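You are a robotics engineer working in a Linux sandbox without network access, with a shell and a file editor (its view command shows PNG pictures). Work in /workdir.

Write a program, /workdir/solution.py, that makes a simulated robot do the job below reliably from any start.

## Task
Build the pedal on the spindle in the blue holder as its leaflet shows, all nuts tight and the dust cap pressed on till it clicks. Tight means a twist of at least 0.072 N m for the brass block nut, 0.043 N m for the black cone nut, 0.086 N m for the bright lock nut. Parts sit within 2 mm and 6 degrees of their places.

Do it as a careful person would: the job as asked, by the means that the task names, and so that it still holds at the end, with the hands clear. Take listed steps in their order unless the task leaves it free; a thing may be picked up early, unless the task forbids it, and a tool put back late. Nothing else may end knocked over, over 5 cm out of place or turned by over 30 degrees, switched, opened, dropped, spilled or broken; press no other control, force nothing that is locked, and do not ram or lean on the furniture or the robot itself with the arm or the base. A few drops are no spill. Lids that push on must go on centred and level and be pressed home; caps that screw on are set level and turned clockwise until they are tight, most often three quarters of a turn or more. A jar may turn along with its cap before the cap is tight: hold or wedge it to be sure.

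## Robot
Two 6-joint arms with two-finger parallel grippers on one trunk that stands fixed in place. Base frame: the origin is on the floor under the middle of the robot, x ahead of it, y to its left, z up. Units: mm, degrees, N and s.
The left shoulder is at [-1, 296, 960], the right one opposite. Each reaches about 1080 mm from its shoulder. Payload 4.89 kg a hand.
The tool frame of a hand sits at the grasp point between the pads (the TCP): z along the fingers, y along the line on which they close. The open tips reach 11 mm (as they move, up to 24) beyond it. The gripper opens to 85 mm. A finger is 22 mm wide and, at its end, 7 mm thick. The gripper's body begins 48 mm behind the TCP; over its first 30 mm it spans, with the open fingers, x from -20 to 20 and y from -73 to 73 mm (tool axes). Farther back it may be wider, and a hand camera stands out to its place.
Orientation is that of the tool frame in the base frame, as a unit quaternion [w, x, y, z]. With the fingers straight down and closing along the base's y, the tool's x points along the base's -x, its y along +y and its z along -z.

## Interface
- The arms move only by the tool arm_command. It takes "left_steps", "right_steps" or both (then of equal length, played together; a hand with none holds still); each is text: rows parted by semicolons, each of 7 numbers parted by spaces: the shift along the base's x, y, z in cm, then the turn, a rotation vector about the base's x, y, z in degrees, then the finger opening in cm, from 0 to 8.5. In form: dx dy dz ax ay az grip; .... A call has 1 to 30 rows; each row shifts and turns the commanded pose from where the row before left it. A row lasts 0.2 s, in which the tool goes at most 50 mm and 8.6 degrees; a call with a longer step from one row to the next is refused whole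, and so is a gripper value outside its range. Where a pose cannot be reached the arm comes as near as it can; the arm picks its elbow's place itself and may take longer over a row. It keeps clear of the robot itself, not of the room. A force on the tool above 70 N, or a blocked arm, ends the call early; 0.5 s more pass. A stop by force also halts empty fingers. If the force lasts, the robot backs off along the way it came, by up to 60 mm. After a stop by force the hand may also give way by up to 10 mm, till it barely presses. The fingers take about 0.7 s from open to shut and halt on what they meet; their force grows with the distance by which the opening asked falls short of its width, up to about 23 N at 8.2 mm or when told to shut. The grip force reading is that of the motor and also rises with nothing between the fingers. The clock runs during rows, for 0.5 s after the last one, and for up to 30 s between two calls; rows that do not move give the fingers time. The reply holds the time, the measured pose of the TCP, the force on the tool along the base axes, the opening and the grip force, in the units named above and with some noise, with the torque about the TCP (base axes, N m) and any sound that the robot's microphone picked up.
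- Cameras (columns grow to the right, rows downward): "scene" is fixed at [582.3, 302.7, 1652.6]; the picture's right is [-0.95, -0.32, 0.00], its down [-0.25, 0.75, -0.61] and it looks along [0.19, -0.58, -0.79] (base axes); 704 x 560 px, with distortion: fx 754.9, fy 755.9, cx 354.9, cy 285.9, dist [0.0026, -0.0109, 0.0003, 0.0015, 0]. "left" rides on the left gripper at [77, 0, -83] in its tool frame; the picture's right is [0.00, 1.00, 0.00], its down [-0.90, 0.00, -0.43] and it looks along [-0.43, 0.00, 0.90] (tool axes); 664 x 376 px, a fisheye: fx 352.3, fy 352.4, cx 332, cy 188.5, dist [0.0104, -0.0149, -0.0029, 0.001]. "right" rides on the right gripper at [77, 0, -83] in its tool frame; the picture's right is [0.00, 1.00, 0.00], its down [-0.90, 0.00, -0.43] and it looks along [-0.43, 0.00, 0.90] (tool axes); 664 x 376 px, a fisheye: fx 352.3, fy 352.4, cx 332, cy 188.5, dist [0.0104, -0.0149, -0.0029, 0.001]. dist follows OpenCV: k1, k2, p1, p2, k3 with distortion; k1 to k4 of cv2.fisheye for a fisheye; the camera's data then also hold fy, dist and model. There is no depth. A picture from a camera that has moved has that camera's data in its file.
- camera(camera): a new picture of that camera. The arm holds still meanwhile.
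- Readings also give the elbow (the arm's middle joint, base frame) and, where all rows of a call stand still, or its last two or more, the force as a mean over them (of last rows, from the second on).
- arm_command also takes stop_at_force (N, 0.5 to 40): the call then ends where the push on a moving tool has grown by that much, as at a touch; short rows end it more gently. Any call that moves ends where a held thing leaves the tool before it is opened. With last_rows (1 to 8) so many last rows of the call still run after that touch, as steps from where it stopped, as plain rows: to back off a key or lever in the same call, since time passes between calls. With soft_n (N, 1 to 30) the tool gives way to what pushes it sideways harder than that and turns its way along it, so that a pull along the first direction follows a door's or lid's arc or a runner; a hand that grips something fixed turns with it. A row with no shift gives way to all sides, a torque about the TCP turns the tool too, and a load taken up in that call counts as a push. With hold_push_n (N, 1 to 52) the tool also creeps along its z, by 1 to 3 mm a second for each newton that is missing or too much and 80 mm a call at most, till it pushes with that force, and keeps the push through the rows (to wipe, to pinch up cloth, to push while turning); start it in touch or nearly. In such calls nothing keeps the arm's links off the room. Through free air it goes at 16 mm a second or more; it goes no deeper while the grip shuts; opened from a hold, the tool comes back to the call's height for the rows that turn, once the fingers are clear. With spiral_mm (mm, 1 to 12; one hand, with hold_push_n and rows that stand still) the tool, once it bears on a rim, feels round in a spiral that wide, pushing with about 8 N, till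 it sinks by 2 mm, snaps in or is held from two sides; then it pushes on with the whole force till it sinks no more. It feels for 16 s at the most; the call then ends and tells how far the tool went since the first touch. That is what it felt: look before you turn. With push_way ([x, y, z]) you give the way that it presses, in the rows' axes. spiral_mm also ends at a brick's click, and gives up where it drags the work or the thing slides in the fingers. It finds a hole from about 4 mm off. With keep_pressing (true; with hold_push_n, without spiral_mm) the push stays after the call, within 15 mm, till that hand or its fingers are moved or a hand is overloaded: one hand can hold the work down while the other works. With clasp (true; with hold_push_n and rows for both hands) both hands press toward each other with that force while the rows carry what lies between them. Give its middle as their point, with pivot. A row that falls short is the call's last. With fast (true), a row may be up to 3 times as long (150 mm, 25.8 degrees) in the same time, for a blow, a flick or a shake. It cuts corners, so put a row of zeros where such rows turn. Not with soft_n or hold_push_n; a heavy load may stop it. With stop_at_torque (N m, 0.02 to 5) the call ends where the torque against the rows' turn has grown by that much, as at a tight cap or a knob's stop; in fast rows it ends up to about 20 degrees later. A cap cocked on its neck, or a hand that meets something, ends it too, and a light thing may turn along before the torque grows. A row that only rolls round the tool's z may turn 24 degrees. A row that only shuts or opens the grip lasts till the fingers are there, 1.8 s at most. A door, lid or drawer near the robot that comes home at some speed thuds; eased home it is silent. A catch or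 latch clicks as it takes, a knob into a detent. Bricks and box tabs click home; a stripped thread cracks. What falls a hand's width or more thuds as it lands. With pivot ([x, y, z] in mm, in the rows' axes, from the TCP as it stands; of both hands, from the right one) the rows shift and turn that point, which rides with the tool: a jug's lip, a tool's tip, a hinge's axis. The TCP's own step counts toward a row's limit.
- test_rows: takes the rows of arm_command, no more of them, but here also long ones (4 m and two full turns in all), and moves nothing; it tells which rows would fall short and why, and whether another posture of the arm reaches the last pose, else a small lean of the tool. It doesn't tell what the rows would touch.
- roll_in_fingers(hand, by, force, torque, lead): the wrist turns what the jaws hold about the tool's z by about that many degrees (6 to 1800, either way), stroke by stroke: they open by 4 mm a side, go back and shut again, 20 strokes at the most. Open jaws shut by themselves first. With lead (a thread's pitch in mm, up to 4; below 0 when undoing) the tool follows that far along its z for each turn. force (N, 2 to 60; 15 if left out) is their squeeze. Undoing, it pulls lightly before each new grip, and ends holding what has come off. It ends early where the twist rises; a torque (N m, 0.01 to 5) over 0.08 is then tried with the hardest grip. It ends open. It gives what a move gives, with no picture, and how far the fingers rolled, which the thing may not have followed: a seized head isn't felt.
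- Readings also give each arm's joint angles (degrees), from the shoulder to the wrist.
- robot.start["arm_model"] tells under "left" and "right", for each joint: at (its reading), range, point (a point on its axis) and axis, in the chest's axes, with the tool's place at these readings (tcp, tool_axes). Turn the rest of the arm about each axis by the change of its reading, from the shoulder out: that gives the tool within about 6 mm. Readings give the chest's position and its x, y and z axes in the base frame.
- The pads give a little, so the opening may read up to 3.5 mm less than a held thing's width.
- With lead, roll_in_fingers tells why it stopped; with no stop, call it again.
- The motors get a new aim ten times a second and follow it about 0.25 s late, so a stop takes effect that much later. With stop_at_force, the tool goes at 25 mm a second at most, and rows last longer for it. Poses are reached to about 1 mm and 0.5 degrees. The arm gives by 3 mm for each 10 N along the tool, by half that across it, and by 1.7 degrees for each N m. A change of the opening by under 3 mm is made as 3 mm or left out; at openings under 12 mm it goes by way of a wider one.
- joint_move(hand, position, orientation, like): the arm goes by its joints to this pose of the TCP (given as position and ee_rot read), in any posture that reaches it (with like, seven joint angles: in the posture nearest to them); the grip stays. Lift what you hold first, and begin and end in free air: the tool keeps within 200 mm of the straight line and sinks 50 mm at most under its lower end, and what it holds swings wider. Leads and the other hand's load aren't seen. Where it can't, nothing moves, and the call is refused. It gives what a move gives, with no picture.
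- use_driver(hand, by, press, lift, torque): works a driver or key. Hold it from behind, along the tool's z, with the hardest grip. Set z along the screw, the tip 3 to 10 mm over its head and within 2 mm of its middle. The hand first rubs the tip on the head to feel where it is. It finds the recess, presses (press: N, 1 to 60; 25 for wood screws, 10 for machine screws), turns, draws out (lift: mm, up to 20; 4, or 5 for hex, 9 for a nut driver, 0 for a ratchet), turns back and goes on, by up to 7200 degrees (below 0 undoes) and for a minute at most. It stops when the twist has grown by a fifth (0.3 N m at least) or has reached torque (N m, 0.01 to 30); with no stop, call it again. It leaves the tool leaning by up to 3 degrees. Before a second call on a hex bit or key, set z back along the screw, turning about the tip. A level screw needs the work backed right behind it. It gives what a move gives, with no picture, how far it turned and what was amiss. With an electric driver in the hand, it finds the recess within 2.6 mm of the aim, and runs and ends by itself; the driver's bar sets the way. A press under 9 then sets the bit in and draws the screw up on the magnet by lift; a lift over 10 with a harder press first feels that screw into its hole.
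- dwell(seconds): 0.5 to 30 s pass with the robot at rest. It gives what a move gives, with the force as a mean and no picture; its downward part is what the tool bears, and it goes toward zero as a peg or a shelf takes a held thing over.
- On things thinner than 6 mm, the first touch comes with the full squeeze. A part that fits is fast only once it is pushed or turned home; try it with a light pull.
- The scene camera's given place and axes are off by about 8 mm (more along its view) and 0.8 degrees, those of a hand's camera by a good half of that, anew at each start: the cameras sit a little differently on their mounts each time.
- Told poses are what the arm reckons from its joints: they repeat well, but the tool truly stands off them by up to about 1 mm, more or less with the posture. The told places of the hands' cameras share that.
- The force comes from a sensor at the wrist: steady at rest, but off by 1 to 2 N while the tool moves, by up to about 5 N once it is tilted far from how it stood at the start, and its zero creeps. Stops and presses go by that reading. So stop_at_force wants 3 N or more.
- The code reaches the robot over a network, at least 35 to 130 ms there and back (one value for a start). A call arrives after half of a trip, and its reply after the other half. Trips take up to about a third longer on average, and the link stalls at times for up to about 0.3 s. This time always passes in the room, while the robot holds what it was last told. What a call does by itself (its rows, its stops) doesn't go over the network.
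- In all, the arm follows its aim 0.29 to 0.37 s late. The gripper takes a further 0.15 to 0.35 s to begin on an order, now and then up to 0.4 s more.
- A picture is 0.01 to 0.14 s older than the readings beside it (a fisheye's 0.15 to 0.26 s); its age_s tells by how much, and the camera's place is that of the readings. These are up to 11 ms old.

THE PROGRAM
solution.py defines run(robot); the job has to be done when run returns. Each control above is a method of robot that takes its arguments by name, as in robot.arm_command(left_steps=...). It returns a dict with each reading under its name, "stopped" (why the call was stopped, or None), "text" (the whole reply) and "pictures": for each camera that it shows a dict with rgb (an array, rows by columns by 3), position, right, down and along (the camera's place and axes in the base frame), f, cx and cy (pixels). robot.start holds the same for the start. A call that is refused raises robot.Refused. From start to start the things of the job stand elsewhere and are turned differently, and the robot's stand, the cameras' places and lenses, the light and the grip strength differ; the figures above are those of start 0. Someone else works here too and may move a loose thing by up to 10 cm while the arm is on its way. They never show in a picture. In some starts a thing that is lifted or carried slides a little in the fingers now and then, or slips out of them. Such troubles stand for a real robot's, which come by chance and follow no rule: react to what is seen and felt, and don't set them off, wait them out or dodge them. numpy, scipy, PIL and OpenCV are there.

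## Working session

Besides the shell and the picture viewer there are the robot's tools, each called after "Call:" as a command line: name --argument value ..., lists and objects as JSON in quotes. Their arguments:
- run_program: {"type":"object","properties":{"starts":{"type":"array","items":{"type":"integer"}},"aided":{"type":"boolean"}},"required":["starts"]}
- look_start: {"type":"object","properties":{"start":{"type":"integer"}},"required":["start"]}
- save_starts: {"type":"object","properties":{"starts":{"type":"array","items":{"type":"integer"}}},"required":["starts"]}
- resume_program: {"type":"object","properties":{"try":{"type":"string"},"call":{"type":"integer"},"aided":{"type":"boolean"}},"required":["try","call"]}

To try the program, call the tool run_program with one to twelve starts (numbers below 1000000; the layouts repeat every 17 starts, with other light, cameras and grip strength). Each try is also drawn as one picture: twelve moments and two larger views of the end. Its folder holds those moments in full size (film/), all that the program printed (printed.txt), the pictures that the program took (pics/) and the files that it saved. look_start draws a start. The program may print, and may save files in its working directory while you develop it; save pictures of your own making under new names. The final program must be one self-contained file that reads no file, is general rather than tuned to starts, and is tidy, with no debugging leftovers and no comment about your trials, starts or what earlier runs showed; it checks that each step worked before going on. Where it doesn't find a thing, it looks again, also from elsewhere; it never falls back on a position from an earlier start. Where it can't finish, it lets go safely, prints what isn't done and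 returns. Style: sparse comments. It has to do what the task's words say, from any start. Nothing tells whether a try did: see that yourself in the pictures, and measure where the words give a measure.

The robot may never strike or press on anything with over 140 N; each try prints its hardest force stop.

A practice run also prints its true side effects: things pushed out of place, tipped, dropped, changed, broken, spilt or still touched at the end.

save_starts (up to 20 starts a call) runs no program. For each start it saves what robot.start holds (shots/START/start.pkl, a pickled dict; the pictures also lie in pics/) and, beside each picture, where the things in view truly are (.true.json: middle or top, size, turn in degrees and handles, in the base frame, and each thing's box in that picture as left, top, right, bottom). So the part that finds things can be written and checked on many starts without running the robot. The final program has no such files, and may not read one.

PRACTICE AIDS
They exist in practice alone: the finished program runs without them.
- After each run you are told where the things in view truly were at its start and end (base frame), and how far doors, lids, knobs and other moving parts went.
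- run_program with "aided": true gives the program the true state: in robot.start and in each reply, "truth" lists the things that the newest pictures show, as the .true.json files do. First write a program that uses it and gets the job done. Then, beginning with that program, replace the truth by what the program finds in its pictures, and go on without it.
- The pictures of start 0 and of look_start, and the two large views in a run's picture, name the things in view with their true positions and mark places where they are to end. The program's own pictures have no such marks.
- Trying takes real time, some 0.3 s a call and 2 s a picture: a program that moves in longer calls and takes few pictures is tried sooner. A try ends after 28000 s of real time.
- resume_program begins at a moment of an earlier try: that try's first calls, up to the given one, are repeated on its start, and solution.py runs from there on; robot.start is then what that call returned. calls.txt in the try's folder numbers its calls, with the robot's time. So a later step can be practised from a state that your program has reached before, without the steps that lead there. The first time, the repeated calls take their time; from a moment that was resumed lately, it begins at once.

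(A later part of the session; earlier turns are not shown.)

```bash
cd /workdir/dev; cat p91_hand.py
```

```text
# ---------------------------------------------------------------- taking hold

# Width between the pads, height of the hold on the part, and how far a pad reaches below that height.
RING_HOLDS = {SEAL: (22, 2, 4), CAGE: (16.4, 1.8, 4), LOWER_CUP: (22, 0.9, 4), UPPER_CUP: (22, 10.1, 4),
              WASHER: (15.8, 1, 4), BRASS_NUT: (11, 5.5, 4.8), CONE_NUT: (13, 6.5, 4.8), LOCK_NUT: (12, 4.5, 4.2)}
PINCH_LEANS = (0, -10, 10, -22, 22, -35, 35, -48, 48, -60, 60, -72, 72)


class Grasp:
    """A way to hold a part: the tool's pose G in the part's frame. A shallow one is made by feeling for the ground."""

    def __init__(self, G, width, cost, shallow=False):
        self.G, self.width, self.cost, self.shallow = G, width, cost, shallow
        self.pitch = np.degrees(np.arctan2(-G[2, 0], -G[2, 2]))


def level_grasp(width, height, depth, yaw, lean, cost=0.0, shallow=False):
    """A hold on an upright part at height, with the pads' lowest corner depth below that."""
    slant = np.radians(abs(lean))
    inset = min(depth / (2 * np.sin(slant) + 1e-6), 11)
    back = min((depth - inset * np.sin(slant)) / np.cos(slant), 25)
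    G = pose(height * Z, hand_rot(yaw, lean)) @ pose([np.sign(lean) * (inset - 11), 0, back - pad_tip(width)])
    return Grasp(G, width, cost, shallow)


@functools.cache
def upright_grasps(shape):
    if shape in RING_HOLDS:
        width, height, depth = RING_HOLDS[shape]
        leans = ((-35, 0), (-28, 2), (-43, 2), (-52, 5), (-18, 6), (0, 8), (-62, 9), (-70, 10))
        yaws = range(0, 360, 60 if shape in NUTS else 15)
        reach = min(depth, height - 0.9) if shape in NUTS else depth
        found = [level_grasp(width, height, reach, yaw, lean, cost) for yaw in yaws for lean, cost in leans]
        if shape in NUTS:
            found += [level_grasp(width, height - 1.5, depth + 1.2, yaw, lean, cost - 0.5) for yaw in yaws for lean, cost in leans]
        elif shape is not UPPER_CUP:
            found += [level_grasp(width, 1.8, 0.8, yaw, lean, 12 - lean / 6, True) for yaw in yaws for lean in (0, -10, -18, -26, -38)]
        return found
    leans = (0, -15, 15, -30, 30, -45, -60)
    if shape is PLATE:
        return ([level_grasp(27.8, 1.3, 4.2, yaw, lean, abs(lean + 30) / 10) for yaw in (0, 180) for lean in leans[:6]]
                + [level_grasp(27.8, 2, 1, yaw, lean, 10 + abs(lean) / 6, True) for yaw in (0, 180) for lean in (0, -12, 12, -30)])
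    sides, heights, depth = {
        BARREL: ([(16, yaw) for yaw in range(0, 360, 15)], (72, 50), 14),
        CAP: ([(25.8, yaw) for yaw in range(0, 360, 15)], (14, 11), 9),
        FRAME: ([(57.6, 90), (57.6, 270)], (70, 60, 45, 30), 9),
        BLOCK: ([(24.6, 0), (21.6, 90), (24.6, 180), (21.6, 270)], (58, 66, 41), 12)}[shape]
    return [level_grasp(width, height, depth, yaw, lean, abs(lean + 10 * (shape is BARREL)) / 10 + abs(height - heights[0]) / 15)
            for (width, yaw), height, lean in itertools.product(sides, heights, leans)]


def pinch_lines(shape):
    """Where a part can be pinched: the width there, the point between the pads, the line's direction and a cost."""
    def across(width, heights, yaws=range(0, 180, 15), cost=0.0, at=0 * X):
        return [(width, at + z * Z, rz(yaw) @ Y, cost + number / 2) for number, z in enumerate(heights) for yaw in yaws]

    ends = [(shape.size[2], shape.middle, Z, 1.5)]
    if shape in NUTS:
        flats, heights = RING_HOLDS[shape][0], (shape.middle[2], shape.size[2] - 1.5)
        return across(flats, heights, (0, 60, 120)) + across(flats * 1.15, heights, (30, 90, 150), 1) + ends
    if shape in (LOWER_CUP, UPPER_CUP):
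        return ends + [line for width, z, cost in ((22, 0.9, 0), (18.8, 5, 0.5), (11.8, 9.8, 1))
                       for line in across(width, [z if shape is LOWER_CUP else 11 - z], cost=cost)]
    if shape is FRAME:
        return (across(57.6, (60, 45, 70, 33, 24), [90]) + [(2.6, np.array([x, y, 3.7]), Z, 3) for x, y in ((0, 12), (0, -12), (16, 6), (-16, 6), (16, -6), (-16, -6))]
                + [line for x in (-BOLT, BOLT) for line in across(5.6, (30, 50, 70), (0, 90), 5, x * X)])
    if shape is PLATE:
        return across(27.8, [2], [0]) + across(72, [2], [90], 3) + across(20, [2], [0], 2, BOLT * X) + across(20, [2], [0], 2, -BOLT * X)
    if shape is BLOCK:
        return ends + [line for width, yaw in ((24.6, 0), (21.6, 90)) for edge in (0, 6, -6)
                       for line in across(width, (58, 68, 41, 25, 13), [yaw], abs(edge) / 2, rz(yaw) @ X * edge)]
    heights = {BARREL: (70, 55, 40, 25, 10), CAP: (15, 10, 5)}.get(shape, [max(shape.middle[2], 1.6)])
    return across(shape.size[0], heights) + ends


def pinches(shape, T, floor):
    """Grasps for a part in any pose T, with the pads as deep as the floor under it allows."""
    found, back, rim = [], inv(T), place(T, shape.rim)
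    for width, point, line, cost in pinch_lines(shape):
        point, line, tip = place(T, point), T[:3, :3] @ line, pad_tip(width)
        ledges = (abs((rim - point) @ line) > width / 2 + 1) & (rim[:, 2] < point[2]) & (norm(np.cross(rim - point, line)) < 12)
        ground = rim[ledges, 2].max(initial=floor)
        for y, lean in itertools.product((line, -line), PINCH_LEANS) if abs(line[2]) < 0.5 else ():
            R = hand_rot(bearing(y) - 90, lean)
            R = swing(R[:, 1], y) @ R
            for aside in (0, -5, 5, -8.5, 8.5):
                most = (point[2] - ground - 1 - 11 * abs(R[2, 0]) - aside * R[2, 0] - abs(y[2]) * (width / 2 + 7)) / -R[2, 2]
                for depth in [min(most, 9)] * int(most > 0.5) + [2.5] * int(most > 5):
                    G = back @ pose(point, R) @ pose([-aside, 0, depth - tip])
                    q = place(inv(G), shape.rim)
                    if not ((abs(q[:, 0]) < 12) & (q[:, 2] < tip + 0.5) & (abs(q[:, 1]) > width / 2 + 1)).any():
                        found.append(Grasp(G, width, cost + 4 / (depth + 0.5) + aside ** 2 / 30 + abs(lean) / 40, most < 2 and ground == floor))
    return found


def tilt_of(shape, down):
    tilt = angle_between(down, -Z)
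    return np.minimum(tilt, 180 - tilt) if shape in REVERSIBLE else tilt


@functools.cache
def release_poses():
    return np.array([pose(R=hand_rot(0, lean)) for lean in range(-72, 73)])


def release(shape, hold, width):
    """How best to put a held part down so that it ends up upright: cost, its pose when let go and once settled."""
    hands, boxes = release_poses(), hand_boxes(width + 7)
    poses = hands @ hold
    downs = -poses[:, 2, :3]
    rests = shape.settled(downs)
    lowest = lambda T, P: (T[:, 2, :3] @ P.T).min(1) + T[:, 2, 3]
    part, pads, body = lowest(poses, shape.rim), lowest(hands, corners(boxes[:2])), lowest(hands, corners(boxes[2:]))
    drop, topple, tilt = np.maximum(part - pads, 0), angle_between(downs, rests), tilt_of(shape, rests)
    unsure = ndimage.maximum_filter1d(tilt, 21) - ndimage.minimum_filter1d(tilt, 21) > 20
    cost = tilt / 6 + topple / 15 + drop / 2.5 + abs(np.arange(-72, 73)) / 60
    cost[(body < np.minimum(part, pads) + 2) | (topple > 45) | (drop > 10)] = np.inf
    cost[((tilt < 45) & ((topple > 2) | (drop > 2)) if max(shape.size) > 75 else unsure)] = np.inf
    k = np.argmin(cost)
    there = shifted(poses[k], -place(poses[k], shape.middle) * [1, 1, 0] - min(part[k], pads[k]) * Z)
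    return cost[k], there, resting(shape, swing(poses[k, :3, :3] @ rests[k], -Z) @ poses[k, :3, :3])


def stretch(T, way, length, step=6.0):
    return np.array([shifted(T, way * d) for d in np.linspace(0, length, int(np.ceil(length / step)) + 1)])


def hand_yaw(T):
    return bearing(np.cross(T[:3, 1], Z))


class Handler(Worker):
    def way_in(self, part, grasp, others):
        """How to come at a part with a grasp, clear of the other things' points: (cost, opening, way out), or None."""
        world, T = self.world, part.T @ grasp.G
        if T[2, 2] > -0.28 or abs(T[2, 1]) > 0.5 or world.clearance(T, grasp.width + 4, others) < 0.3 or world.room(T) < 0:
            return None
        everything = np.vstack([others, place(part.T, part.shape.skin).astype(np.float32)])
        for gap, extra in ((5, 0), (3, 1), (2, 3)):
            opening = min(grasp.width + 2 * gap, 85)
            for way in (Z, -T[:3, 2]):
                path = stretch(T, way, 45)
                least = world.clearance(path, opening, everything, floor=0.8)
                if least >= 0.8:
                    out = stretch(shifted(T, 4 * Z), way, 56)
                    if min(world.room(path).min(), world.room(out).min()) >= 0 and world.clearance(out, grasp.width, others, floor=0.8) >= 0.8:
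                        return extra + max(0, 2.5 - least) + max(0, 20 - world.room(T)) / 10 + 5 * abs(T[2, 1]), opening, way
        return None

    def choose(self, part, options, onward):
        """Of the options (cost, the part's pose, grasp), the best that can take the part and for which onward has a plan."""
        best, known, start = None, {}, part.T
        others = self.world.points([part])
        others = others[norm(others - part.middle) < 340]
        for cost, part.T, grasp in sorted(options, key=lambda option: option[0]):
            if cost == np.inf or best and cost + min(plan[0] for plan in known.values() if plan) >= best[0]:
                break
            key = tuple((rz(-hand_yaw(grasp.G) * (part.shape in ROUND + NUTS)) @ grasp.G[:3]).round(1).flat)
            way = self.way_in(part, grasp, others) if known.get(key, True) else None
            if way and key not in known:
                known[key] = onward(inv(grasp.G), grasp.width)
            if way and known[key]:
                cost += way[0] + known[key][0] + abs(wrap(hand_yaw(part.T @ grasp.G) - 90)) / 120
                if best is None or cost < best[0]:
                    best = cost, part.T, grasp, way[1], way[2]
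        part.T = best[1] if best else start
        print('  choose', part.name, len(options), best and (round(best[0], 1), best[2].width, 'pitch', round(best[2].pitch), 'on pad', (place(inv(best[2].G), part.shape.middle) - Z * pad_tip(best[2].width)).round(1), round(hand_yaw(part.T @ best[2].G)), best[3], best[4]))  #dbg
        return best and best[2:]

    def way_to_use(self, part, onward):
        """A grasp with which a part can go straight to its place."""
        shape = part.shape
        if part.T[2, 2] > 0.99:
            return self.choose(part, [(grasp.cost, part.T, grasp) for grasp in upright_grasps(shape)], onward)
        ends = [part.T, part.T @ end_for_end(shape)][:(shape in TALL) * (1 + (shape in REVERSIBLE))]
        return self.choose(part, [(grasp.cost + abs(grasp.pitch) / 10, T, grasp) for T in ends for grasp in pinches(shape, T, self.floor_under(part))
                                  if abs(grasp.G[2, 1]) < 0.01 and -73 < grasp.pitch < 33 and grasp.width > 10], onward)

    def way_to_shift(self, part):
        """A grasp with which a part can be put on the free table, as nearly upright as may be."""
        grasps = pinches(part.shape, part.T, self.floor_under(part)) + upright_grasps(part.shape) * int(part.T[2, 2] > 0.99)
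        options = [(grasp.cost + release(part.shape, inv(grasp.G), grasp.width)[0], part.T, grasp) for grasp in grasps]
        return self.choose(part, options, lambda hold, width: self.way_to_rest(part, hold, width))

    def way_to_drag(self, part):
        """How to draw a hemmed-in part into the open with the shut fingertips on its top: the hand's pose, way in and shift."""
        world, skin, P = self.world, place(part.T, part.shape.skin), self.world.points([part])
        P = P[norm(P - part.middle) < 340]
        low, high = skin[:, 2].min(), skin[:, 2].max()
        obstacles, ways = cKDTree(P[P[:, 2] > low + 1]), []
        for heading in range(0, 360, 30) if high - low < 30 else ():
            way = world.site[:3, :3] @ rz(heading) @ X
            gaps = [obstacles.query(skin + d * way)[0].min() for d in range(0, 41, 4)]
            if min(gaps) > min(gaps[0], 2) - 0.7 and gaps[-1] > gaps[0]:
                ways.append((gaps[-1], way))
        for _, way in sorted(ways, key=lambda found: -found[0]):
            tops = skin[skin[:, 2] > high - 0.8]
            tops = [T[:3, 3] for T in distinct(map(pose, tops[np.argsort(norm(tops - part.middle - 2 * way))]), 0 * Z, 2.5, 12)]
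            for top, lean, yaw in itertools.product(tops, (0, -25, 25, -42, 42, -52, -61), (0, 30, -30, 60, -60, 90, -90, 180)):
                T = pose(top, hand_rot(bearing(way) + yaw + 180 * (lean > 0), lean)) @ pose([-11 * np.sign(lean), 0, -pad_tip(0)])
                for back in (Z, -T[:3, 2]):
                    path = np.concatenate([stretch(T, back, 40), stretch(T, way, 40), stretch(shifted(T, 40 * way), Z, 30)])
                    if world.room(path).min() >= 0 and world.clearance(path, 0, P, floor=0.8) >= 0.8:
                        return T, back, 40 * way
        return None

    def drag(self, part, T, way, shift):
        arm, part.doubtful = self.arm, True
        arm.fingers(0)
        self.travel(shifted(T, 40 * way))
        self.close_in(shifted(T, 3 * Z), way, 37)
        touched = arm.shift(-6 * Z, step=0.8, stop_at_force=3)
        print('  drag', part.name, bool(touched), arm.p - T[:3, 3], shift, angle_between(T[:3, 2], -Z))  #dbg
        if touched and abs(arm.p[2] - T[2, 3]) < 2.5:
            arm.shift(shift, step=3, hold_push_n=4, push_way=[0, 0, -1])
            part.T = shifted(part.T, shift)
            part.T = shifted(part.T, Z * (self.floor_under(part) - place(part.T, part.shape.rim)[:, 2].min()))
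            way = Z
        arm.shift(30 * way, step=10)

    def floor_under(self, part):
        return self.world.support(place(part.T, part.shape.rim)).min()

    def close_in(self, T, way, distance, force=6):
        """Comes to T against way from distance away, in shorter and shorter legs that trim the sideways error."""
        for left in [d for d in (9, 2.5) if d < distance - 2] + [0]:
            if self.arm.line(shifted(T, way * left), step=5 if left > 5 else 1.3, stop_at_force=force):
                return False
        return True

    def grips(self):
        return self.arm.width > self.arm.grip + 2.5

    def check_grip(self):
        if not self.grips():
            raise Slipped('the %s has left the fingers' % self.held.name)

    def pick(self, part, grasp, opening, way):
        arm, shape = self.arm, part.shape
        checked, part.doubtful = part.checked, True
        arm.fingers(opening)
        self.travel(shifted(part.T @ grasp.G, way * 45))
        view = self.look()
        T, score = fit(shape, part.T, [view], upright_freedom(1.5, 0, 2 * (shape not in ROUND)), fineness(shape))
        print('  pre', part.name, T[:3, 3] - part.T[:3, 3], round(score, 2))  #dbg
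        show('pre ' + part.name, view, [(shape, T)])  #dbg
        if score > 0.3 and norm(T[:3, 3] - part.T[:3, 3]) < (2 if checked else 4):
            part.T = T
        elif not checked or score < 0.2:
            raise Failed('the %s is not seen where it was' % part.name)
        goal = part.T @ grasp.G
        if not self.close_in(goal, way, 45) and norm(arm.p - goal[:3, 3]) > 2:
            arm.shift(30 * way, step=10)
            raise Failed('the hand met something on its way to the ' + part.name)
        if grasp.shallow:
            arm.fingers(grasp.width + 4)
            arm.shift(-3 * Z, step=0.5, stop_at_force=3)
        self.hold = inv(arm.T) @ part.T
        arm.fingers(max(grasp.width - 9, 0))
        arm.feel()
        print('  width', arm.width, grasp.width, arm.p - goal[:3, 3], arm.force)  #dbg
        if abs(arm.width - grasp.width) > 2.6:
            arm.fingers(opening)
            arm.shift(45 * way, step=10)
            raise Failed('the fingers did not get the ' + part.name)
        point = place(grasp.G, [0, 0, pad_tip(grasp.width)])
        R = swing(self.hold[:3, :3] @ grasp.G[:3, 1], Y) @ self.hold[:3, :3]
        self.hold = pose(place(self.hold, point) * [1, 0, 1] - R @ point, R)
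        self.held, self.grasp = part, grasp
        if arm.shift(4 * Z + 6 * way, step=3, stop_at_force=20) or arm.shift(50 * way, step=12):
            self.check_grip()
            raise Failed('the %s is caught' % part.name)
        self.check_grip()

    def measure_hold(self, view):
        """Finds how the held part lies between the fingers, which may have let it slide."""
        self.check_grip()
        shape, side = self.held.shape, view.tool[:3, 1]
        P, ahead = view.tool @ self.hold, unit(np.cross(side, Z))
        long = shape in TALL + (PLATE,)
        near = freedom([0.6 * side, 1.2 * ahead], [1.2 * side] * long + [Z] * (shape is PLATE))
        wide = freedom([0.6 * side, 3 * ahead] + [3 * Z] * (shape in TALL), [5 * side] + [4 * Z] * (shape is PLATE))
        Q, score = fit(shape, P, [view], near, fineness(shape))
        slid, slid_score = fit(shape, P, [view], wide, fineness(shape), rounds=3, tries=60)
        axes = np.array([ahead, side, Z]).T  #dbg
        print('  inhand', *[x for A, s in ((Q, score), (slid, slid_score)) for x in ((place(A, shape.middle) - place(P, shape.middle)) @ axes, (turn_of(A[:3, :3] @ P[:3, :3].T) @ axes)[1:].round(1), round(s, 2))])  #dbg
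        if slid_score > max(score + (0.05 if shape is FRAME else 0.1), 0.4):
            Q = slid
        self.hold = inv(view.tool) @ Q
        return Q

    def let_go(self, T):
        self.arm.fingers(self.grasp.width + 7)
        self.held.T, self.held = T, None

    def way_to_rest(self, part, hold, width):
        """Where on the free table a part held so can be put down: (cost, its poses when let go and once settled), or None."""
        world = self.world
        cost, there, rest = release(part.shape, hold, width)
        hand, P = there @ inv(hold), world.points([part])
        upright = tilt_of(part.shape, -rest[2, :3]) < 20
        heading = 90 - hand_yaw(hand) if upright else 90 - bearing(rest[:, 2])
        for number, spot in enumerate(world.free_spots(part) if cost < np.inf else ()):
            for yaw in heading + np.array([0, -90, 180, 90] if upright else [0, 45, -45, 90, 180, -90]):
                at = pose(spot, rz(yaw))
                T = shifted(at @ hand, Z)
                if world.room(stretch(T, Z, 60)).min() > 10 and world.clearance(stretch(T, -T[:3, 2], 40), width + 7, P, floor=0.5) >= 0.5:
                    return number / 10, at @ there, at @ rest
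        return None

    def set_down(self):
        """Puts the held part on a free spot, upright if it can, where it can be taken afresh."""
        arm, part, meant = self.arm, self.held, inv(self.grasp.G)
        slide = self.grasp.G @ self.hold
        slid = norm(turn_of(slide[:3, :3])) > 3 or norm(place(slide, part.shape.middle) - part.shape.middle) > 3
        plan = self.way_to_rest(part, self.hold if slid else meant, self.grasp.width)
        if plan is None:
            raise Failed('there is no spot to put the %s down' % part.name)
        self.travel(shifted(plan[1], 28 * Z) @ inv(self.hold))
        view = self.look()
        Q = self.measure_hold(view)
        show('stand', view, [(part.shape, Q)])  #dbg
        arm.line(shifted(plan[1], 14 * Z) @ inv(self.hold), step=4, stop_at_force=3)
        touched = arm.line(shifted(plan[1], -9 * Z) @ inv(self.hold), step=1.2, stop_at_force=3)
        print('  set', bool(touched), (arm.T @ self.hold)[:3, 3] - plan[1][:3, 3], 'tilt', angle_between(plan[1][:3, 2], Z).round(), angle_between(plan[2][:3, 2], Z).round())  #dbg
        self.check_grip()
        if (arm.T @ self.hold)[2, 3] > plan[1][2, 3] + 10 and len(self.world.bad_spots) < 3:
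            self.world.bad_spots.append(place(plan[1], part.shape.middle))
            raise Failed('the %s did not get down to the table' % part.name)
        self.let_go(plan[2])
        arm.shift(-40 * arm.T[:3, 2], step=10)
        part.doubtful = True

    def fetch(self, part, onward=None):
        """Takes a part with a hold for which onward has a plan, after putting it right on the table if need be.

        Without onward it only gets the part to stand upright."""
        for _ in range(7):
            if self.held:
                self.set_down()
            part.checked = part.T is None or part.doubtful
            if part.checked:
                self.locate(part)
            if onward is None and part.T[2, 2] > 0.97:
                return None
            plan = onward and self.way_to_use(part, onward)
            if plan:
                return self.pick(part, *plan)
            plan = self.way_to_shift(part)
            if plan:
                self.pick(part, *plan)
                continue
            plan = onward and self.way_to_drag(part)
            if not plan:
                part.doubtful = True
                break
            self.drag(part, *plan)
        raise Failed('the %s cannot be reached' % part.name)

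    def withdraw(self):
        """After a mishap: takes note of a lost part and raises the hand clear of the work."""
        arm, world = self.arm, self.world
        arm.feel()
        if self.held and not self.grips():
            self.held.T, self.held = None, None
        lowest = arm.p[2] - 25 if self.held is None else place(arm.T @ self.hold, self.held.shape.skin)[:, 2].min()
        rise = world.table + SPINDLE_TOP + 12 - lowest
        if rise > 0:
            path = stretch(arm.T, Z, rise)
            ways = [T for T, room in zip(path, np.minimum.accumulate(world.room(path))) if room > -5] or [arm.T]
            if arm.line(ways[-1], step=5, stop_at_force=15) and not self.held:
                arm.shift(-30 * arm.T[:3, 2], step=5, stop_at_force=15)
        if self.held and not self.grips():
            self.held.T, self.held = None, None
```

```bash
cd /workdir/dev; cat p1_arm.py p4_kit.py
```

```text
# ---------------------------------------------------------------- the arm

class Kinematics:
    """Closed-form joint angles and link places of a six-joint arm, elbow up."""

    def __init__(self, start, side):
        model = start['arm_model'][side]
        chest = pose(start['chest position'], np.array(start['chest axes']).T)
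        base, shoulder, _, elbow, wrist1, wrist2, wrist3 = place(chest, model['point'])
        across = unit(chest[:3, :3] @ model['axis'][1])
        flat = lambda v: norm(v - across * (v @ across))
        self.base = np.array([base[0], base[1], shoulder[2]])
        self.upper, self.fore = flat(elbow - shoulder), flat(wrist1 - elbow)
        self.offset = (wrist2 - base) @ across
        self.fore_offset = (wrist1 - base) @ across
        self.link = np.array(model['axis'][5]) @ (wrist2 - wrist3)
        self.hand = norm(place(chest, model['tcp']) - wrist3) + 100.0
        self.range = np.array(model['range'], float)[[0, 1, 3, 4, 5, 6]]

    def solve(self, T):
        """For tool poses (..., 4, 4): joint angles, spare reach, and the elbow and wrist places."""
        x, z = T[..., :3, 0], T[..., :3, 2]
        centre = T[..., :3, 3] - self.hand * z
        d = centre - self.base
        q1 = np.arctan2(d[..., 1], d[..., 0]) - np.arcsin(np.clip(self.offset / norm(d[..., :2]), -1, 1))
        ahead = np.stack([np.cos(q1), np.sin(q1), 0 * q1], -1)
        across = np.cross(Z, ahead)
        back = unit(np.cross(across, z))
        wrist2 = centre + self.link * back
        r, h = np.sum((wrist2 - self.base) * ahead, -1), (wrist2 - self.base)[..., 2]
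        span = np.hypot(r, h)
        bend = np.arccos(np.clip((span ** 2 - self.upper ** 2 - self.fore ** 2) / (2 * self.upper * self.fore), -1, 1))
        lean = np.arctan2(r, h) - np.arctan2(self.fore * np.sin(bend), self.upper + self.fore * np.cos(bend))
        pitch = np.arctan2(-back[..., 2], -np.sum(back * ahead, -1))
        q5 = np.arccos(np.clip(np.sum(across * z, -1), -1, 1))
        q6 = np.arctan2(np.sum(np.cross(back, x) * z, -1), np.sum(back * x, -1))
        joints = np.degrees(np.stack([q1, lean, bend, lean + bend + pitch, q5, q6], -1))
        side = self.base + self.fore_offset * across
        elbow = side + self.upper * (np.sin(lean)[..., None] * ahead + np.cos(lean)[..., None] * Z)
        wrist1 = side + r[..., None] * ahead + h[..., None] * Z
        return joints, self.upper + self.fore - span, (elbow, wrist1, wrist2, centre, across)

    def reaches(self, T):
        joints, spare, _ = self.solve(T)
        inside = (joints > self.range[:, 0] + 6) & (joints < self.range[:, 1] - 10)
        unfolded = (abs(joints[..., 4] - 83) < 63) & (joints[..., 1] + joints[..., 2] < 190)
        return (spare > 8) & inside.all(-1) & unfolded

    def path(self, A, B, step=35.0, step_turn=7.0):
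        """Poses from A to B on a straight line, turning the way round that the last joint allows."""
        leans, yaws = [], []
        for T in (A, B):
            lean = swing(-Z, T[:3, 2])
            joints = self.solve(T)[0]
            guess = joints[0] - joints[5]
            leans.append(turn_of(lean))
            yaws.append(guess + wrap(bearing(-(lean.T @ T[:3, 0])) - guess))
        angle = np.hypot(norm(leans[1] - leans[0]), yaws[1] - yaws[0]) * 1.1
        count = int(max(1, np.ceil(norm(B[:3, 3] - A[:3, 3]) / step), np.ceil(angle / step_turn)))
        s = np.linspace(0, 1, count + 1)[:, None]
        out = np.tile(np.eye(4), (count + 1, 1, 1))
        out[:, :3, 3] = A[:3, 3] * (1 - s) + B[:3, 3] * s
        out[:, :3, :3] = turn(leans[0] * (1 - s) + leans[1] * s) @ turn(Z * (yaws[0] * (1 - s) + yaws[1] * s)) @ DOWN
        return out


class Arm:
    def __init__(self, robot, side):
        self.robot, self.side = robot, side
        self.kin, self.clicked = Kinematics(robot.start, side), False
        self.take(robot.start)
        self.grip = min(self.width, 85.0)

    def take(self, reply):
        s = self.side
        w, x, y, z = reply[s + '_ee_rot']
        self.T = pose(reply[s + '_position'], Rot.from_quat([x, y, z, w]).as_matrix())
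        self.width = reply[s + '_gripper_width']
        self.force = np.array(reply.get(s + '_mean force', reply[s + '_wrist_force']), float)
        self.moment = np.array(reply[s + '_moment'], float)
        self.joints = reply[s + '_joint angles']
        heard = ' '.join(line for line in reply['text'].splitlines() if line.startswith('heard'))
        for sound in re.findall('snap|click|pop', heard):
            self.clicked = sound != 'pop'
        return reply.get('stopped')

    @property
    def p(self):
        return self.T[:3, 3].copy()

    def rows(self, shifts, turns=None, grip=None, **options):
        """Plays rows of shifts (mm) and turns (degrees); returns why it stopped, or None."""
        if grip is not None:
            self.grip = float(np.clip(grip, 0, 85))
        shifts = np.reshape(shifts, (-1, 3))
        turns = np.zeros_like(shifts) if turns is None else np.reshape(turns, (-1, 3))
        table = np.column_stack([shifts / 10, turns, np.full(len(shifts), self.grip / 10)])
        for first in range(0, len(table), 30):
            text = '; '.join(' '.join('%.4f' % v for v in row) for row in table[first:first + 30])
            stopped = self.take(self.robot.arm_command(**{self.side + '_steps': text}, **options))
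            if stopped:
                return stopped
        return None

    def follow(self, poses, **options):
        turns = turn_of(poses[1:, :3, :3] @ poses[:-1, :3, :3].transpose(0, 2, 1))
        return self.rows(np.diff(poses[:, :3, 3], axis=0), turns, **options)

    def line(self, T, step=35.0, **options):
        return self.follow(self.kin.path(self.T, T, step), **options)

    def shift(self, d, step=35.0, **options):
        count = max(1, int(np.ceil(norm(d) / step)))
        return self.rows(np.tile(np.asarray(d) / count, (count, 1)), **options)

    def spin(self, degrees, step=23.5, **options):
        """Turns the upright hand about itself, anticlockwise as seen from above."""
        count = max(1, int(np.ceil(abs(degrees) / step)))
        return self.rows(np.zeros((count, 3)), np.tile(Z * degrees / count, (count, 1)), **options)

    def fingers(self, opening):
        if abs(opening - self.grip) > 0.1:
            self.rows(np.zeros(3), grip=opening)

    def feel(self):
        self.rows(np.zeros((2, 3)))
        return self.force


# ---------------------------------------------------------------- the kit (each part's z runs up its bore from its underside)

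BOLT = 26.0
_half = np.vstack([arc(10, -90, 90, 9, (BOLT, 0)), arc(14, 45.6, 134.4, 7)])
PLATE_OUTLINE = np.vstack([_half, -_half])
SEAL = Shape(tube(7.5, 11, 0, 4))
CAGE = Shape(tube(4.8, 8.4, 0, 3.6))
CUP_PROFILE = np.array([(8.6, 0), (11, 0), (11, 1.8), (9.4, 1.8), (9.4, 6.1), (5.9, 6.1), (5.9, 11), (4.8, 11), (4.8, 4.6), (8.6, 4.6)])
LOWER_CUP = Shape(Lathe(CUP_PROFILE))
UPPER_CUP = Shape(Lathe(CUP_PROFILE[::-1] * [1, -1] + [0, 11]))
WASHER = Shape(tube(3.9, 8, 0, 2))
BRASS_NUT = Shape(Prism(hexagon(11), 0, 8, [(0, 0, 2.8)]))
CONE_NUT = Shape(Prism(hexagon(13), 0, 9, [(0, 0, 3.8)]))
LOCK_NUT = Shape(Prism(hexagon(12), 0, 6, [(0, 0, 3.7)]))
BARREL = Shape(tube(6.5, 8, 0, 80))
CAP = Shape(Lathe([(11.6, 0), (12.9, 0), (12.9, 17.5), (11.4, 22.7), (0, 24.3), (0, 23), (10.5, 21.5), (11.6, 17.5)]))
PLATE = Shape(Prism(PLATE_OUTLINE, 0, 2.6, [(0, 0, 9.9), (BOLT, 0, 3), (-BOLT, 0, 3)]))
FRAME = Shape(Prism(PLATE_OUTLINE, 2.4, 5, [(0, 0, 9.9)]),
              *[solid for x in (-BOLT, BOLT)
                for solid in (rod(4, 0, 2.4, (x, 0)), box(5.6, 5.6, 5, 80, (x, 0)), rod(2.5, 80, 99.5, (x, 0)))])
BOLT_TIPS = {side: Shape(rod(1.65, 99.4, 99.5, (side * BOLT, 0))) for side in (-1, 1)}
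BOLT_TIPS[0] = BOLT_TIPS[-1] + BOLT_TIPS[1]
BLOCK_END = arc(np.tile([[8.8], [10.5]], (4, 1)), 0, 315, 8)
BLOCK = Shape(Prism(chamfered(21, 24, 2.7), 6.2, 75.4),
              *[Frustum(BLOCK_END, end, 1.2, base, arc(3.5, 45, 315, 4)) for end, base in ((0, 6.2), (81.6, 75.4))])

ROUND = (SEAL, CAGE, LOWER_CUP, UPPER_CUP, WASHER, BARREL, CAP)
NUTS = (BRASS_NUT, CONE_NUT, LOCK_NUT)
TALL = (FRAME, BARREL, BLOCK, CAP)
REVERSIBLE = (SEAL, CAGE, WASHER, BARREL, BLOCK, PLATE) + NUTS

SHOULDER, SPINDLE_TOP = 118.6, 146.0
SPINDLE = Shape(Lathe([(0, 25), (11.4, 25), (11.4, 29.4), (6.9, 29.4), (6.9, 33.2), (4.2, 33.2), (4.2, SHOULDER),
                       (3.5, SHOULDER), (3.5, SPINDLE_TOP - 1), (2.6, SPINDLE_TOP), (0, SPINDLE_TOP)]))
SPINDLE_TIP = Shape(rod(2.6, SPINDLE_TOP - 0.1, SPINDLE_TOP))
HOLDER_BLOCK = Shape(box(94.6, 58.4, 0, 25))
HOLDER = SPINDLE + HOLDER_BLOCK + Shape(*[box(17.8, 34.4, 0, 5, (x, 0)) for x in (-56.2, 56.2)],
                                        *[rod(4.5, 5, 7, (x, 0)) for x in (-57, 57)],
                                        *[rod(2.1, 25, 37, (x, y)) for x in (-28, 28) for y in (-13.2, 13.2)])
BOARD = Shape(box(260, 180, 0, 9))

# Each board's stands, and the parts on them: name, shape and place on the board.
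SMALL_BOARD_PARTS = [('dust seal', SEAL, pose([-95, -64, 17])), ('ball cage', CAGE, pose([-95, 1, 17])),
                     ('ball cage', CAGE, pose([30, 65, 17])), ('lower cup', LOWER_CUP, pose([-32, -64, 17])),
                     ('upper cup', UPPER_CUP, pose([-32, 1, 13])), ('washer', WASHER, pose([30, -65, 17])),
                     ('cone nut', CONE_NUT, pose([30, 0, 17], rz(90))), ('lock nut', LOCK_NUT, pose([95, -55, 17], rz(90)))]
SMALL_BOARD_STANDS = Shape(*[rod(radius, 9, T[2, 3], T[:2, 3])
                             for (_, _, T), radius in zip(SMALL_BOARD_PARTS, (9.5, 7, 7, 10, 5.5, 5.5, 5.5, 5.5))])
LARGE_BOARD_PARTS = [('barrel', BARREL, pose([-44, -61.3, 12])), ('end plate', PLATE, pose([27, 34.7, 18], rz(90))),
                     ('brass nut', BRASS_NUT, pose([-99, 65.7, 17], rz(90))), ('brass nut', BRASS_NUT, pose([-99, 5.7, 17], rz(90)))]
LARGE_BOARD_STANDS = Shape(*[rod(10, 9, 12, (x, -61.3)) for x in (-44, 21, 100)], *[rod(2.6, 12, 28, (x, -61.3)) for x in (21, 100)],
                           *[box(32, 6, 9, 18, (x, y)) for x in (27, 98) for y in (18.3, 51.8)],
                           *[rod(5, 9, 17, (-99, y)) for y in (5.7, 65.7)])
BOARDS = [(SMALL_BOARD_STANDS, SMALL_BOARD_PARTS), (LARGE_BOARD_STANDS, LARGE_BOARD_PARTS)]
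LEAFLET_LEAN = 30.0
```

```bash
cd /workdir; ls runs | tail -30; ls runs/047_start55; head -5 runs/047_start55/calls.txt; cat runs/047_start55/printed.txt; cat dev/x9.py; cat dev/x3.py; cat dev/lg.sh dev/sm.sh
```

```text
043_start42
043_start47
043_start48
043_start49
043_start50
043_start51
044_start47
045_start47
045_start48
045_start49
045_start50
046_start0
046_start47
047_start52
047_start54
047_start55
047_start56
047_start57
047_start59
047_start63
047_start64
047_start65
047_start66
047_start67
047_start68
049_start55
049_start59
049_start63
050_start63
051_start55
calls.txt
film
film.png
pics
printed.txt
solution.py
1 2.7 s arm_command
2 4.9 s arm_command
3 5.8 s arm_command
4 5.8 s camera
5 7.6 s arm_command
Trying again: the tread block is not in its place
Trying again: the tread block did not go down its rod
Trying again: the tread block did not go down its rod
Trying again: the tread block did not go down its rod
Trying again: the tread block did not go down its rod
Trying again: the tread block did not go down its rod
Trying again: the tread block did not go down its rod
Trying again: the tread block did not go down its rod
Trying again: the tread block did not go down its rod
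Trying again: the tread block did not go down its rod
Trying again: the tread block did not go down its rod
Trying again: the tread block did not go down its rod
Stopped: the tread block could not be fitted. Not done: tread block, tread block, end plate, brass nut, brass nut, upper cup, ball cage, cone nut, washer, lock nut, dust cap.
def tr(robot,label):
    robot.camera(camera='scene'); out=robot.arm_command(right_steps='0 0 0 0 0 0 %f; 0 0 0 0 0 0 %f'%(GRIP[0],GRIP[0]))
    print(label,out['right_position'],out['right_gripper_width'],out.get('right_mean force'),out['right_moment'])
    print('   ',[(t['name'].split()[-1],*t['centre'],t['yaw'],t['tilt'],t['foot_top_z'][0]) for t in out['truth'] if t['centre'][2]>768 and t['foot_top_z'][0]>755])
GRIP=[1.56]
def run(robot):
    s=robot.start; print({k:s[k] for k in s if k.startswith('right')})
    tr(robot,'now'); robot.camera(camera='right')
NAMES='seal cage cup frame barrel block1 block2 plate nut1 nut2 cup2 cage2 cone washer lock cap'.split()
def run(robot):
    robot=Counted(robot,limit=int(ARGS[3]) if len(ARGS)>3 else 2600); first,last=ARGS[:2]; n='survey'; t0=time.process_time()
    try:
        if first=='start':
            w=Builder(robot); w.survey(); save(w,'survey'); first='survey'
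        else:
            w=restore(robot,glob.glob('/workdir/runs/%s*/ck_%s.pkl'%(ARGS[2],first))[0]); w.__class__=Builder; w.arm.clicked=False
        if first=='survey': w.prepare(); save(w,'prep'); first='prep'
        names=['prep']+NAMES
        for n,step in list(zip(NAMES,STEPS))[names.index(first):names.index(last)]:
            print('==',n); w.do(step); save(w,n)
        msg='DONE'
    except (Failed,Hopeless,robot.Refused) as e:
        msg='STOPPED at %s: %r'%(n,e)
    if last=='cap': w.retire()
    print('.'*1500+'\n'+msg,'cpu',round(time.process_time()-t0),'real',round(time.time()-robot.t0))
#!/bin/bash
awk -v a=$2 -v b=$3 '$1>=a && $1<=b' /workdir/runs/$1*/log.txt | sed -E "s/arm_command \{'right_steps': '([0-9]+) rows [^']*'/\1r/; s/stopped in row ([0-9]+) \(right hand\)/ST\1/; s/\| \{\}//; s/\| None//; s/'//g" | cut -c1-${4:-170}
#!/bin/bash
# short summary of the troubles in a run
for d in /workdir/runs/$1*; do echo "## $(basename $d)"; sed -E "s/,? ?'hardest press of base[^']*'//" $d/printed.txt | grep -n "Trying\|!! [0-9]* \['\|square\|drag\|may not\|lies\| set \|found\|dropped\|Stopped\|STOPPED\|Error" | grep -v "heard: snap" | cut -c1-${2:-150} | head -${3:-24}; done
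```

```bash
cd /workdir; cat dev/dbg.py; cat dev/mk.py
```

```text
import pickle, os, glob, time
np.set_printoptions(precision=2, suppress=True, linewidth=170, legacy='1.25')
class Counted:
    def __init__(s, robot, n=0, limit=300): s.__dict__.update(r=robot, n=n, left=limit, t0=time.time(), start=robot.start, Refused=robot.Refused)
    last = {}
    def __getattr__(s, k):
        f = getattr(s.r, k)
        def g(**kw):
            s.n += 1; s.left -= 1
            if s.left < 0 or time.time() - s.t0 > 16000: raise SystemExit('call or time limit')
            out = f(**kw)
            if k != 'camera':
                s.last = out
                odd = [l for l in out['text'].splitlines() if not l.startswith(('left', 'right', 'chest', 'clock')) and 'changed by as much' not in l and 'grew' not in l and 'torque' not in l and 'stops so far' not in l and 'arm so far' not in l]
                if odd: print('  !!', s.n, odd)
                with open('log.txt', 'a') as fh:
                    fh.write('%d %.1f %s %s -> p %s w %s F %s M %s | %s | %s\n' % (s.n, out.get('clock', 0), k, {a: (b if not isinstance(b, str) else '%d rows %s' % (b.count(';') + 1, b[:50])) for a, b in kw.items()},
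                        out.get('right_position'), out.get('right_gripper_width'), out.get('right_mean force', out.get('right_wrist_force')), out.get('right_moment'), out.get('stopped'),
                        {a: b for a, b in out.items() if not a.startswith(('left', 'right', 'chest')) and a not in ('text', 'pictures', 'clock', 'stopped', 'truth')}))
                if out.get('truth'):
                    with open('truth.txt', 'a') as fh:
                        fh.write('%d %s\n' % (s.n, [(t['name'].split()[-1], *[round(v) for v in t['centre']], round(t['yaw']), t.get('tilt')) for t in out['truth'] if t['centre'][2] > 768 and t['name'].split()[-1] in ('frame', 'block', 'cup', 'barrel', 'plate', 'nut')]))
            return out
        return g
class _P(pickle.Pickler):
    def persistent_id(s, o):
        if isinstance(o, Counted): return 'robot'
        if isinstance(o, Shape):
            for k, v in globals().items():
                if v is o: return k
        if isinstance(o, type) and globals().get(o.__name__) is o and o.__module__ == __name__: return o.__name__
        return None
def save(w, name):
    with open('ck_%s.pkl' % name, 'wb') as f: _P(f).dump(w)
    print('CK', name, 'call', w.robot.n, getattr(w.robot, 'last', {}).get('clock'))
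    open('ck_%s.n' % name, 'w').write(str(w.robot.n))
def restore(robot, path):
    class U(pickle.Unpickler):
        def persistent_load(s, k): return robot if k == 'robot' else globals()[k]
    if robot is not None: robot.n = int(open(path[:-3] + 'n').read())
    w = U(open(path, 'rb')).load(); w.world.tree_key = None
    return w
def overlay(view,items,centre,half=40,S=5,gamma=.7,spacing=1.5):
    u=np.round(view.px(centre)).astype(int)
    A=np.array([[S,0,S*(half-u[0])],[0,S,S*(half-u[1])]],float)
    im=cv2.warpAffine(np.ascontiguousarray(view.rgb[:,:,::-1]),A,(int(2*half*S),int(2*half*S)),flags=cv2.INTER_CUBIC)
    im=(255*(im/255.)**gamma).astype(np.uint8)
    for k,(sh,T) in enumerate(items):
        P,_=sh.edges(place(inv(T),view.eye),spacing)
        for q in view.px(place(T,P))@A[:,:2].T+A[:,2]:
            cv2.circle(im,tuple(np.round(q*16).astype(int)),12,[(0,0,255),(0,255,0),(255,0,255),(255,255,0)][k%4],-1,cv2.LINE_AA,4)
    return im[::-1,::-1].copy()
SHOWN = [0]
def show(label, view, items, centre=None, half=None):
    sh, T = items[0]
    centre = place(T, sh.middle) if centre is None else centre
    half = half or int(np.clip(norm(sh.size) * 0.7 * 350 / norm(view.eye - centre) + 12, 40, 180))
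    im = overlay(view, items, centre, half, 180 / half, spacing=max(1.2, half / 35))
    cv2.putText(im, label, (3, 14), 0, .45, (0, 255, 255)); SHOWN[0] += 1
    cv2.imwrite('ov_%03d.png' % SHOWN[0], im)
import glob,sys
src=''.join(open(f).read() for f in sorted(glob.glob('/workdir/dev/p[0-9]*_*.py')))
if len(sys.argv)>1:
    src=src.replace('def run(robot)','def final_run(robot)')+'\n'+open('/workdir/dev/dbg.py').read()+'\nARGS=%r\n'%sys.argv[2:]+open('/workdir/dev/'+sys.argv[1]).read()
else:
    src=''.join(l for l in src.splitlines(True) if not l.rstrip().endswith('#dbg'))
compile(src,'s','exec'); open('/workdir/solution.py','w').write(src.rstrip()+'\n')
```

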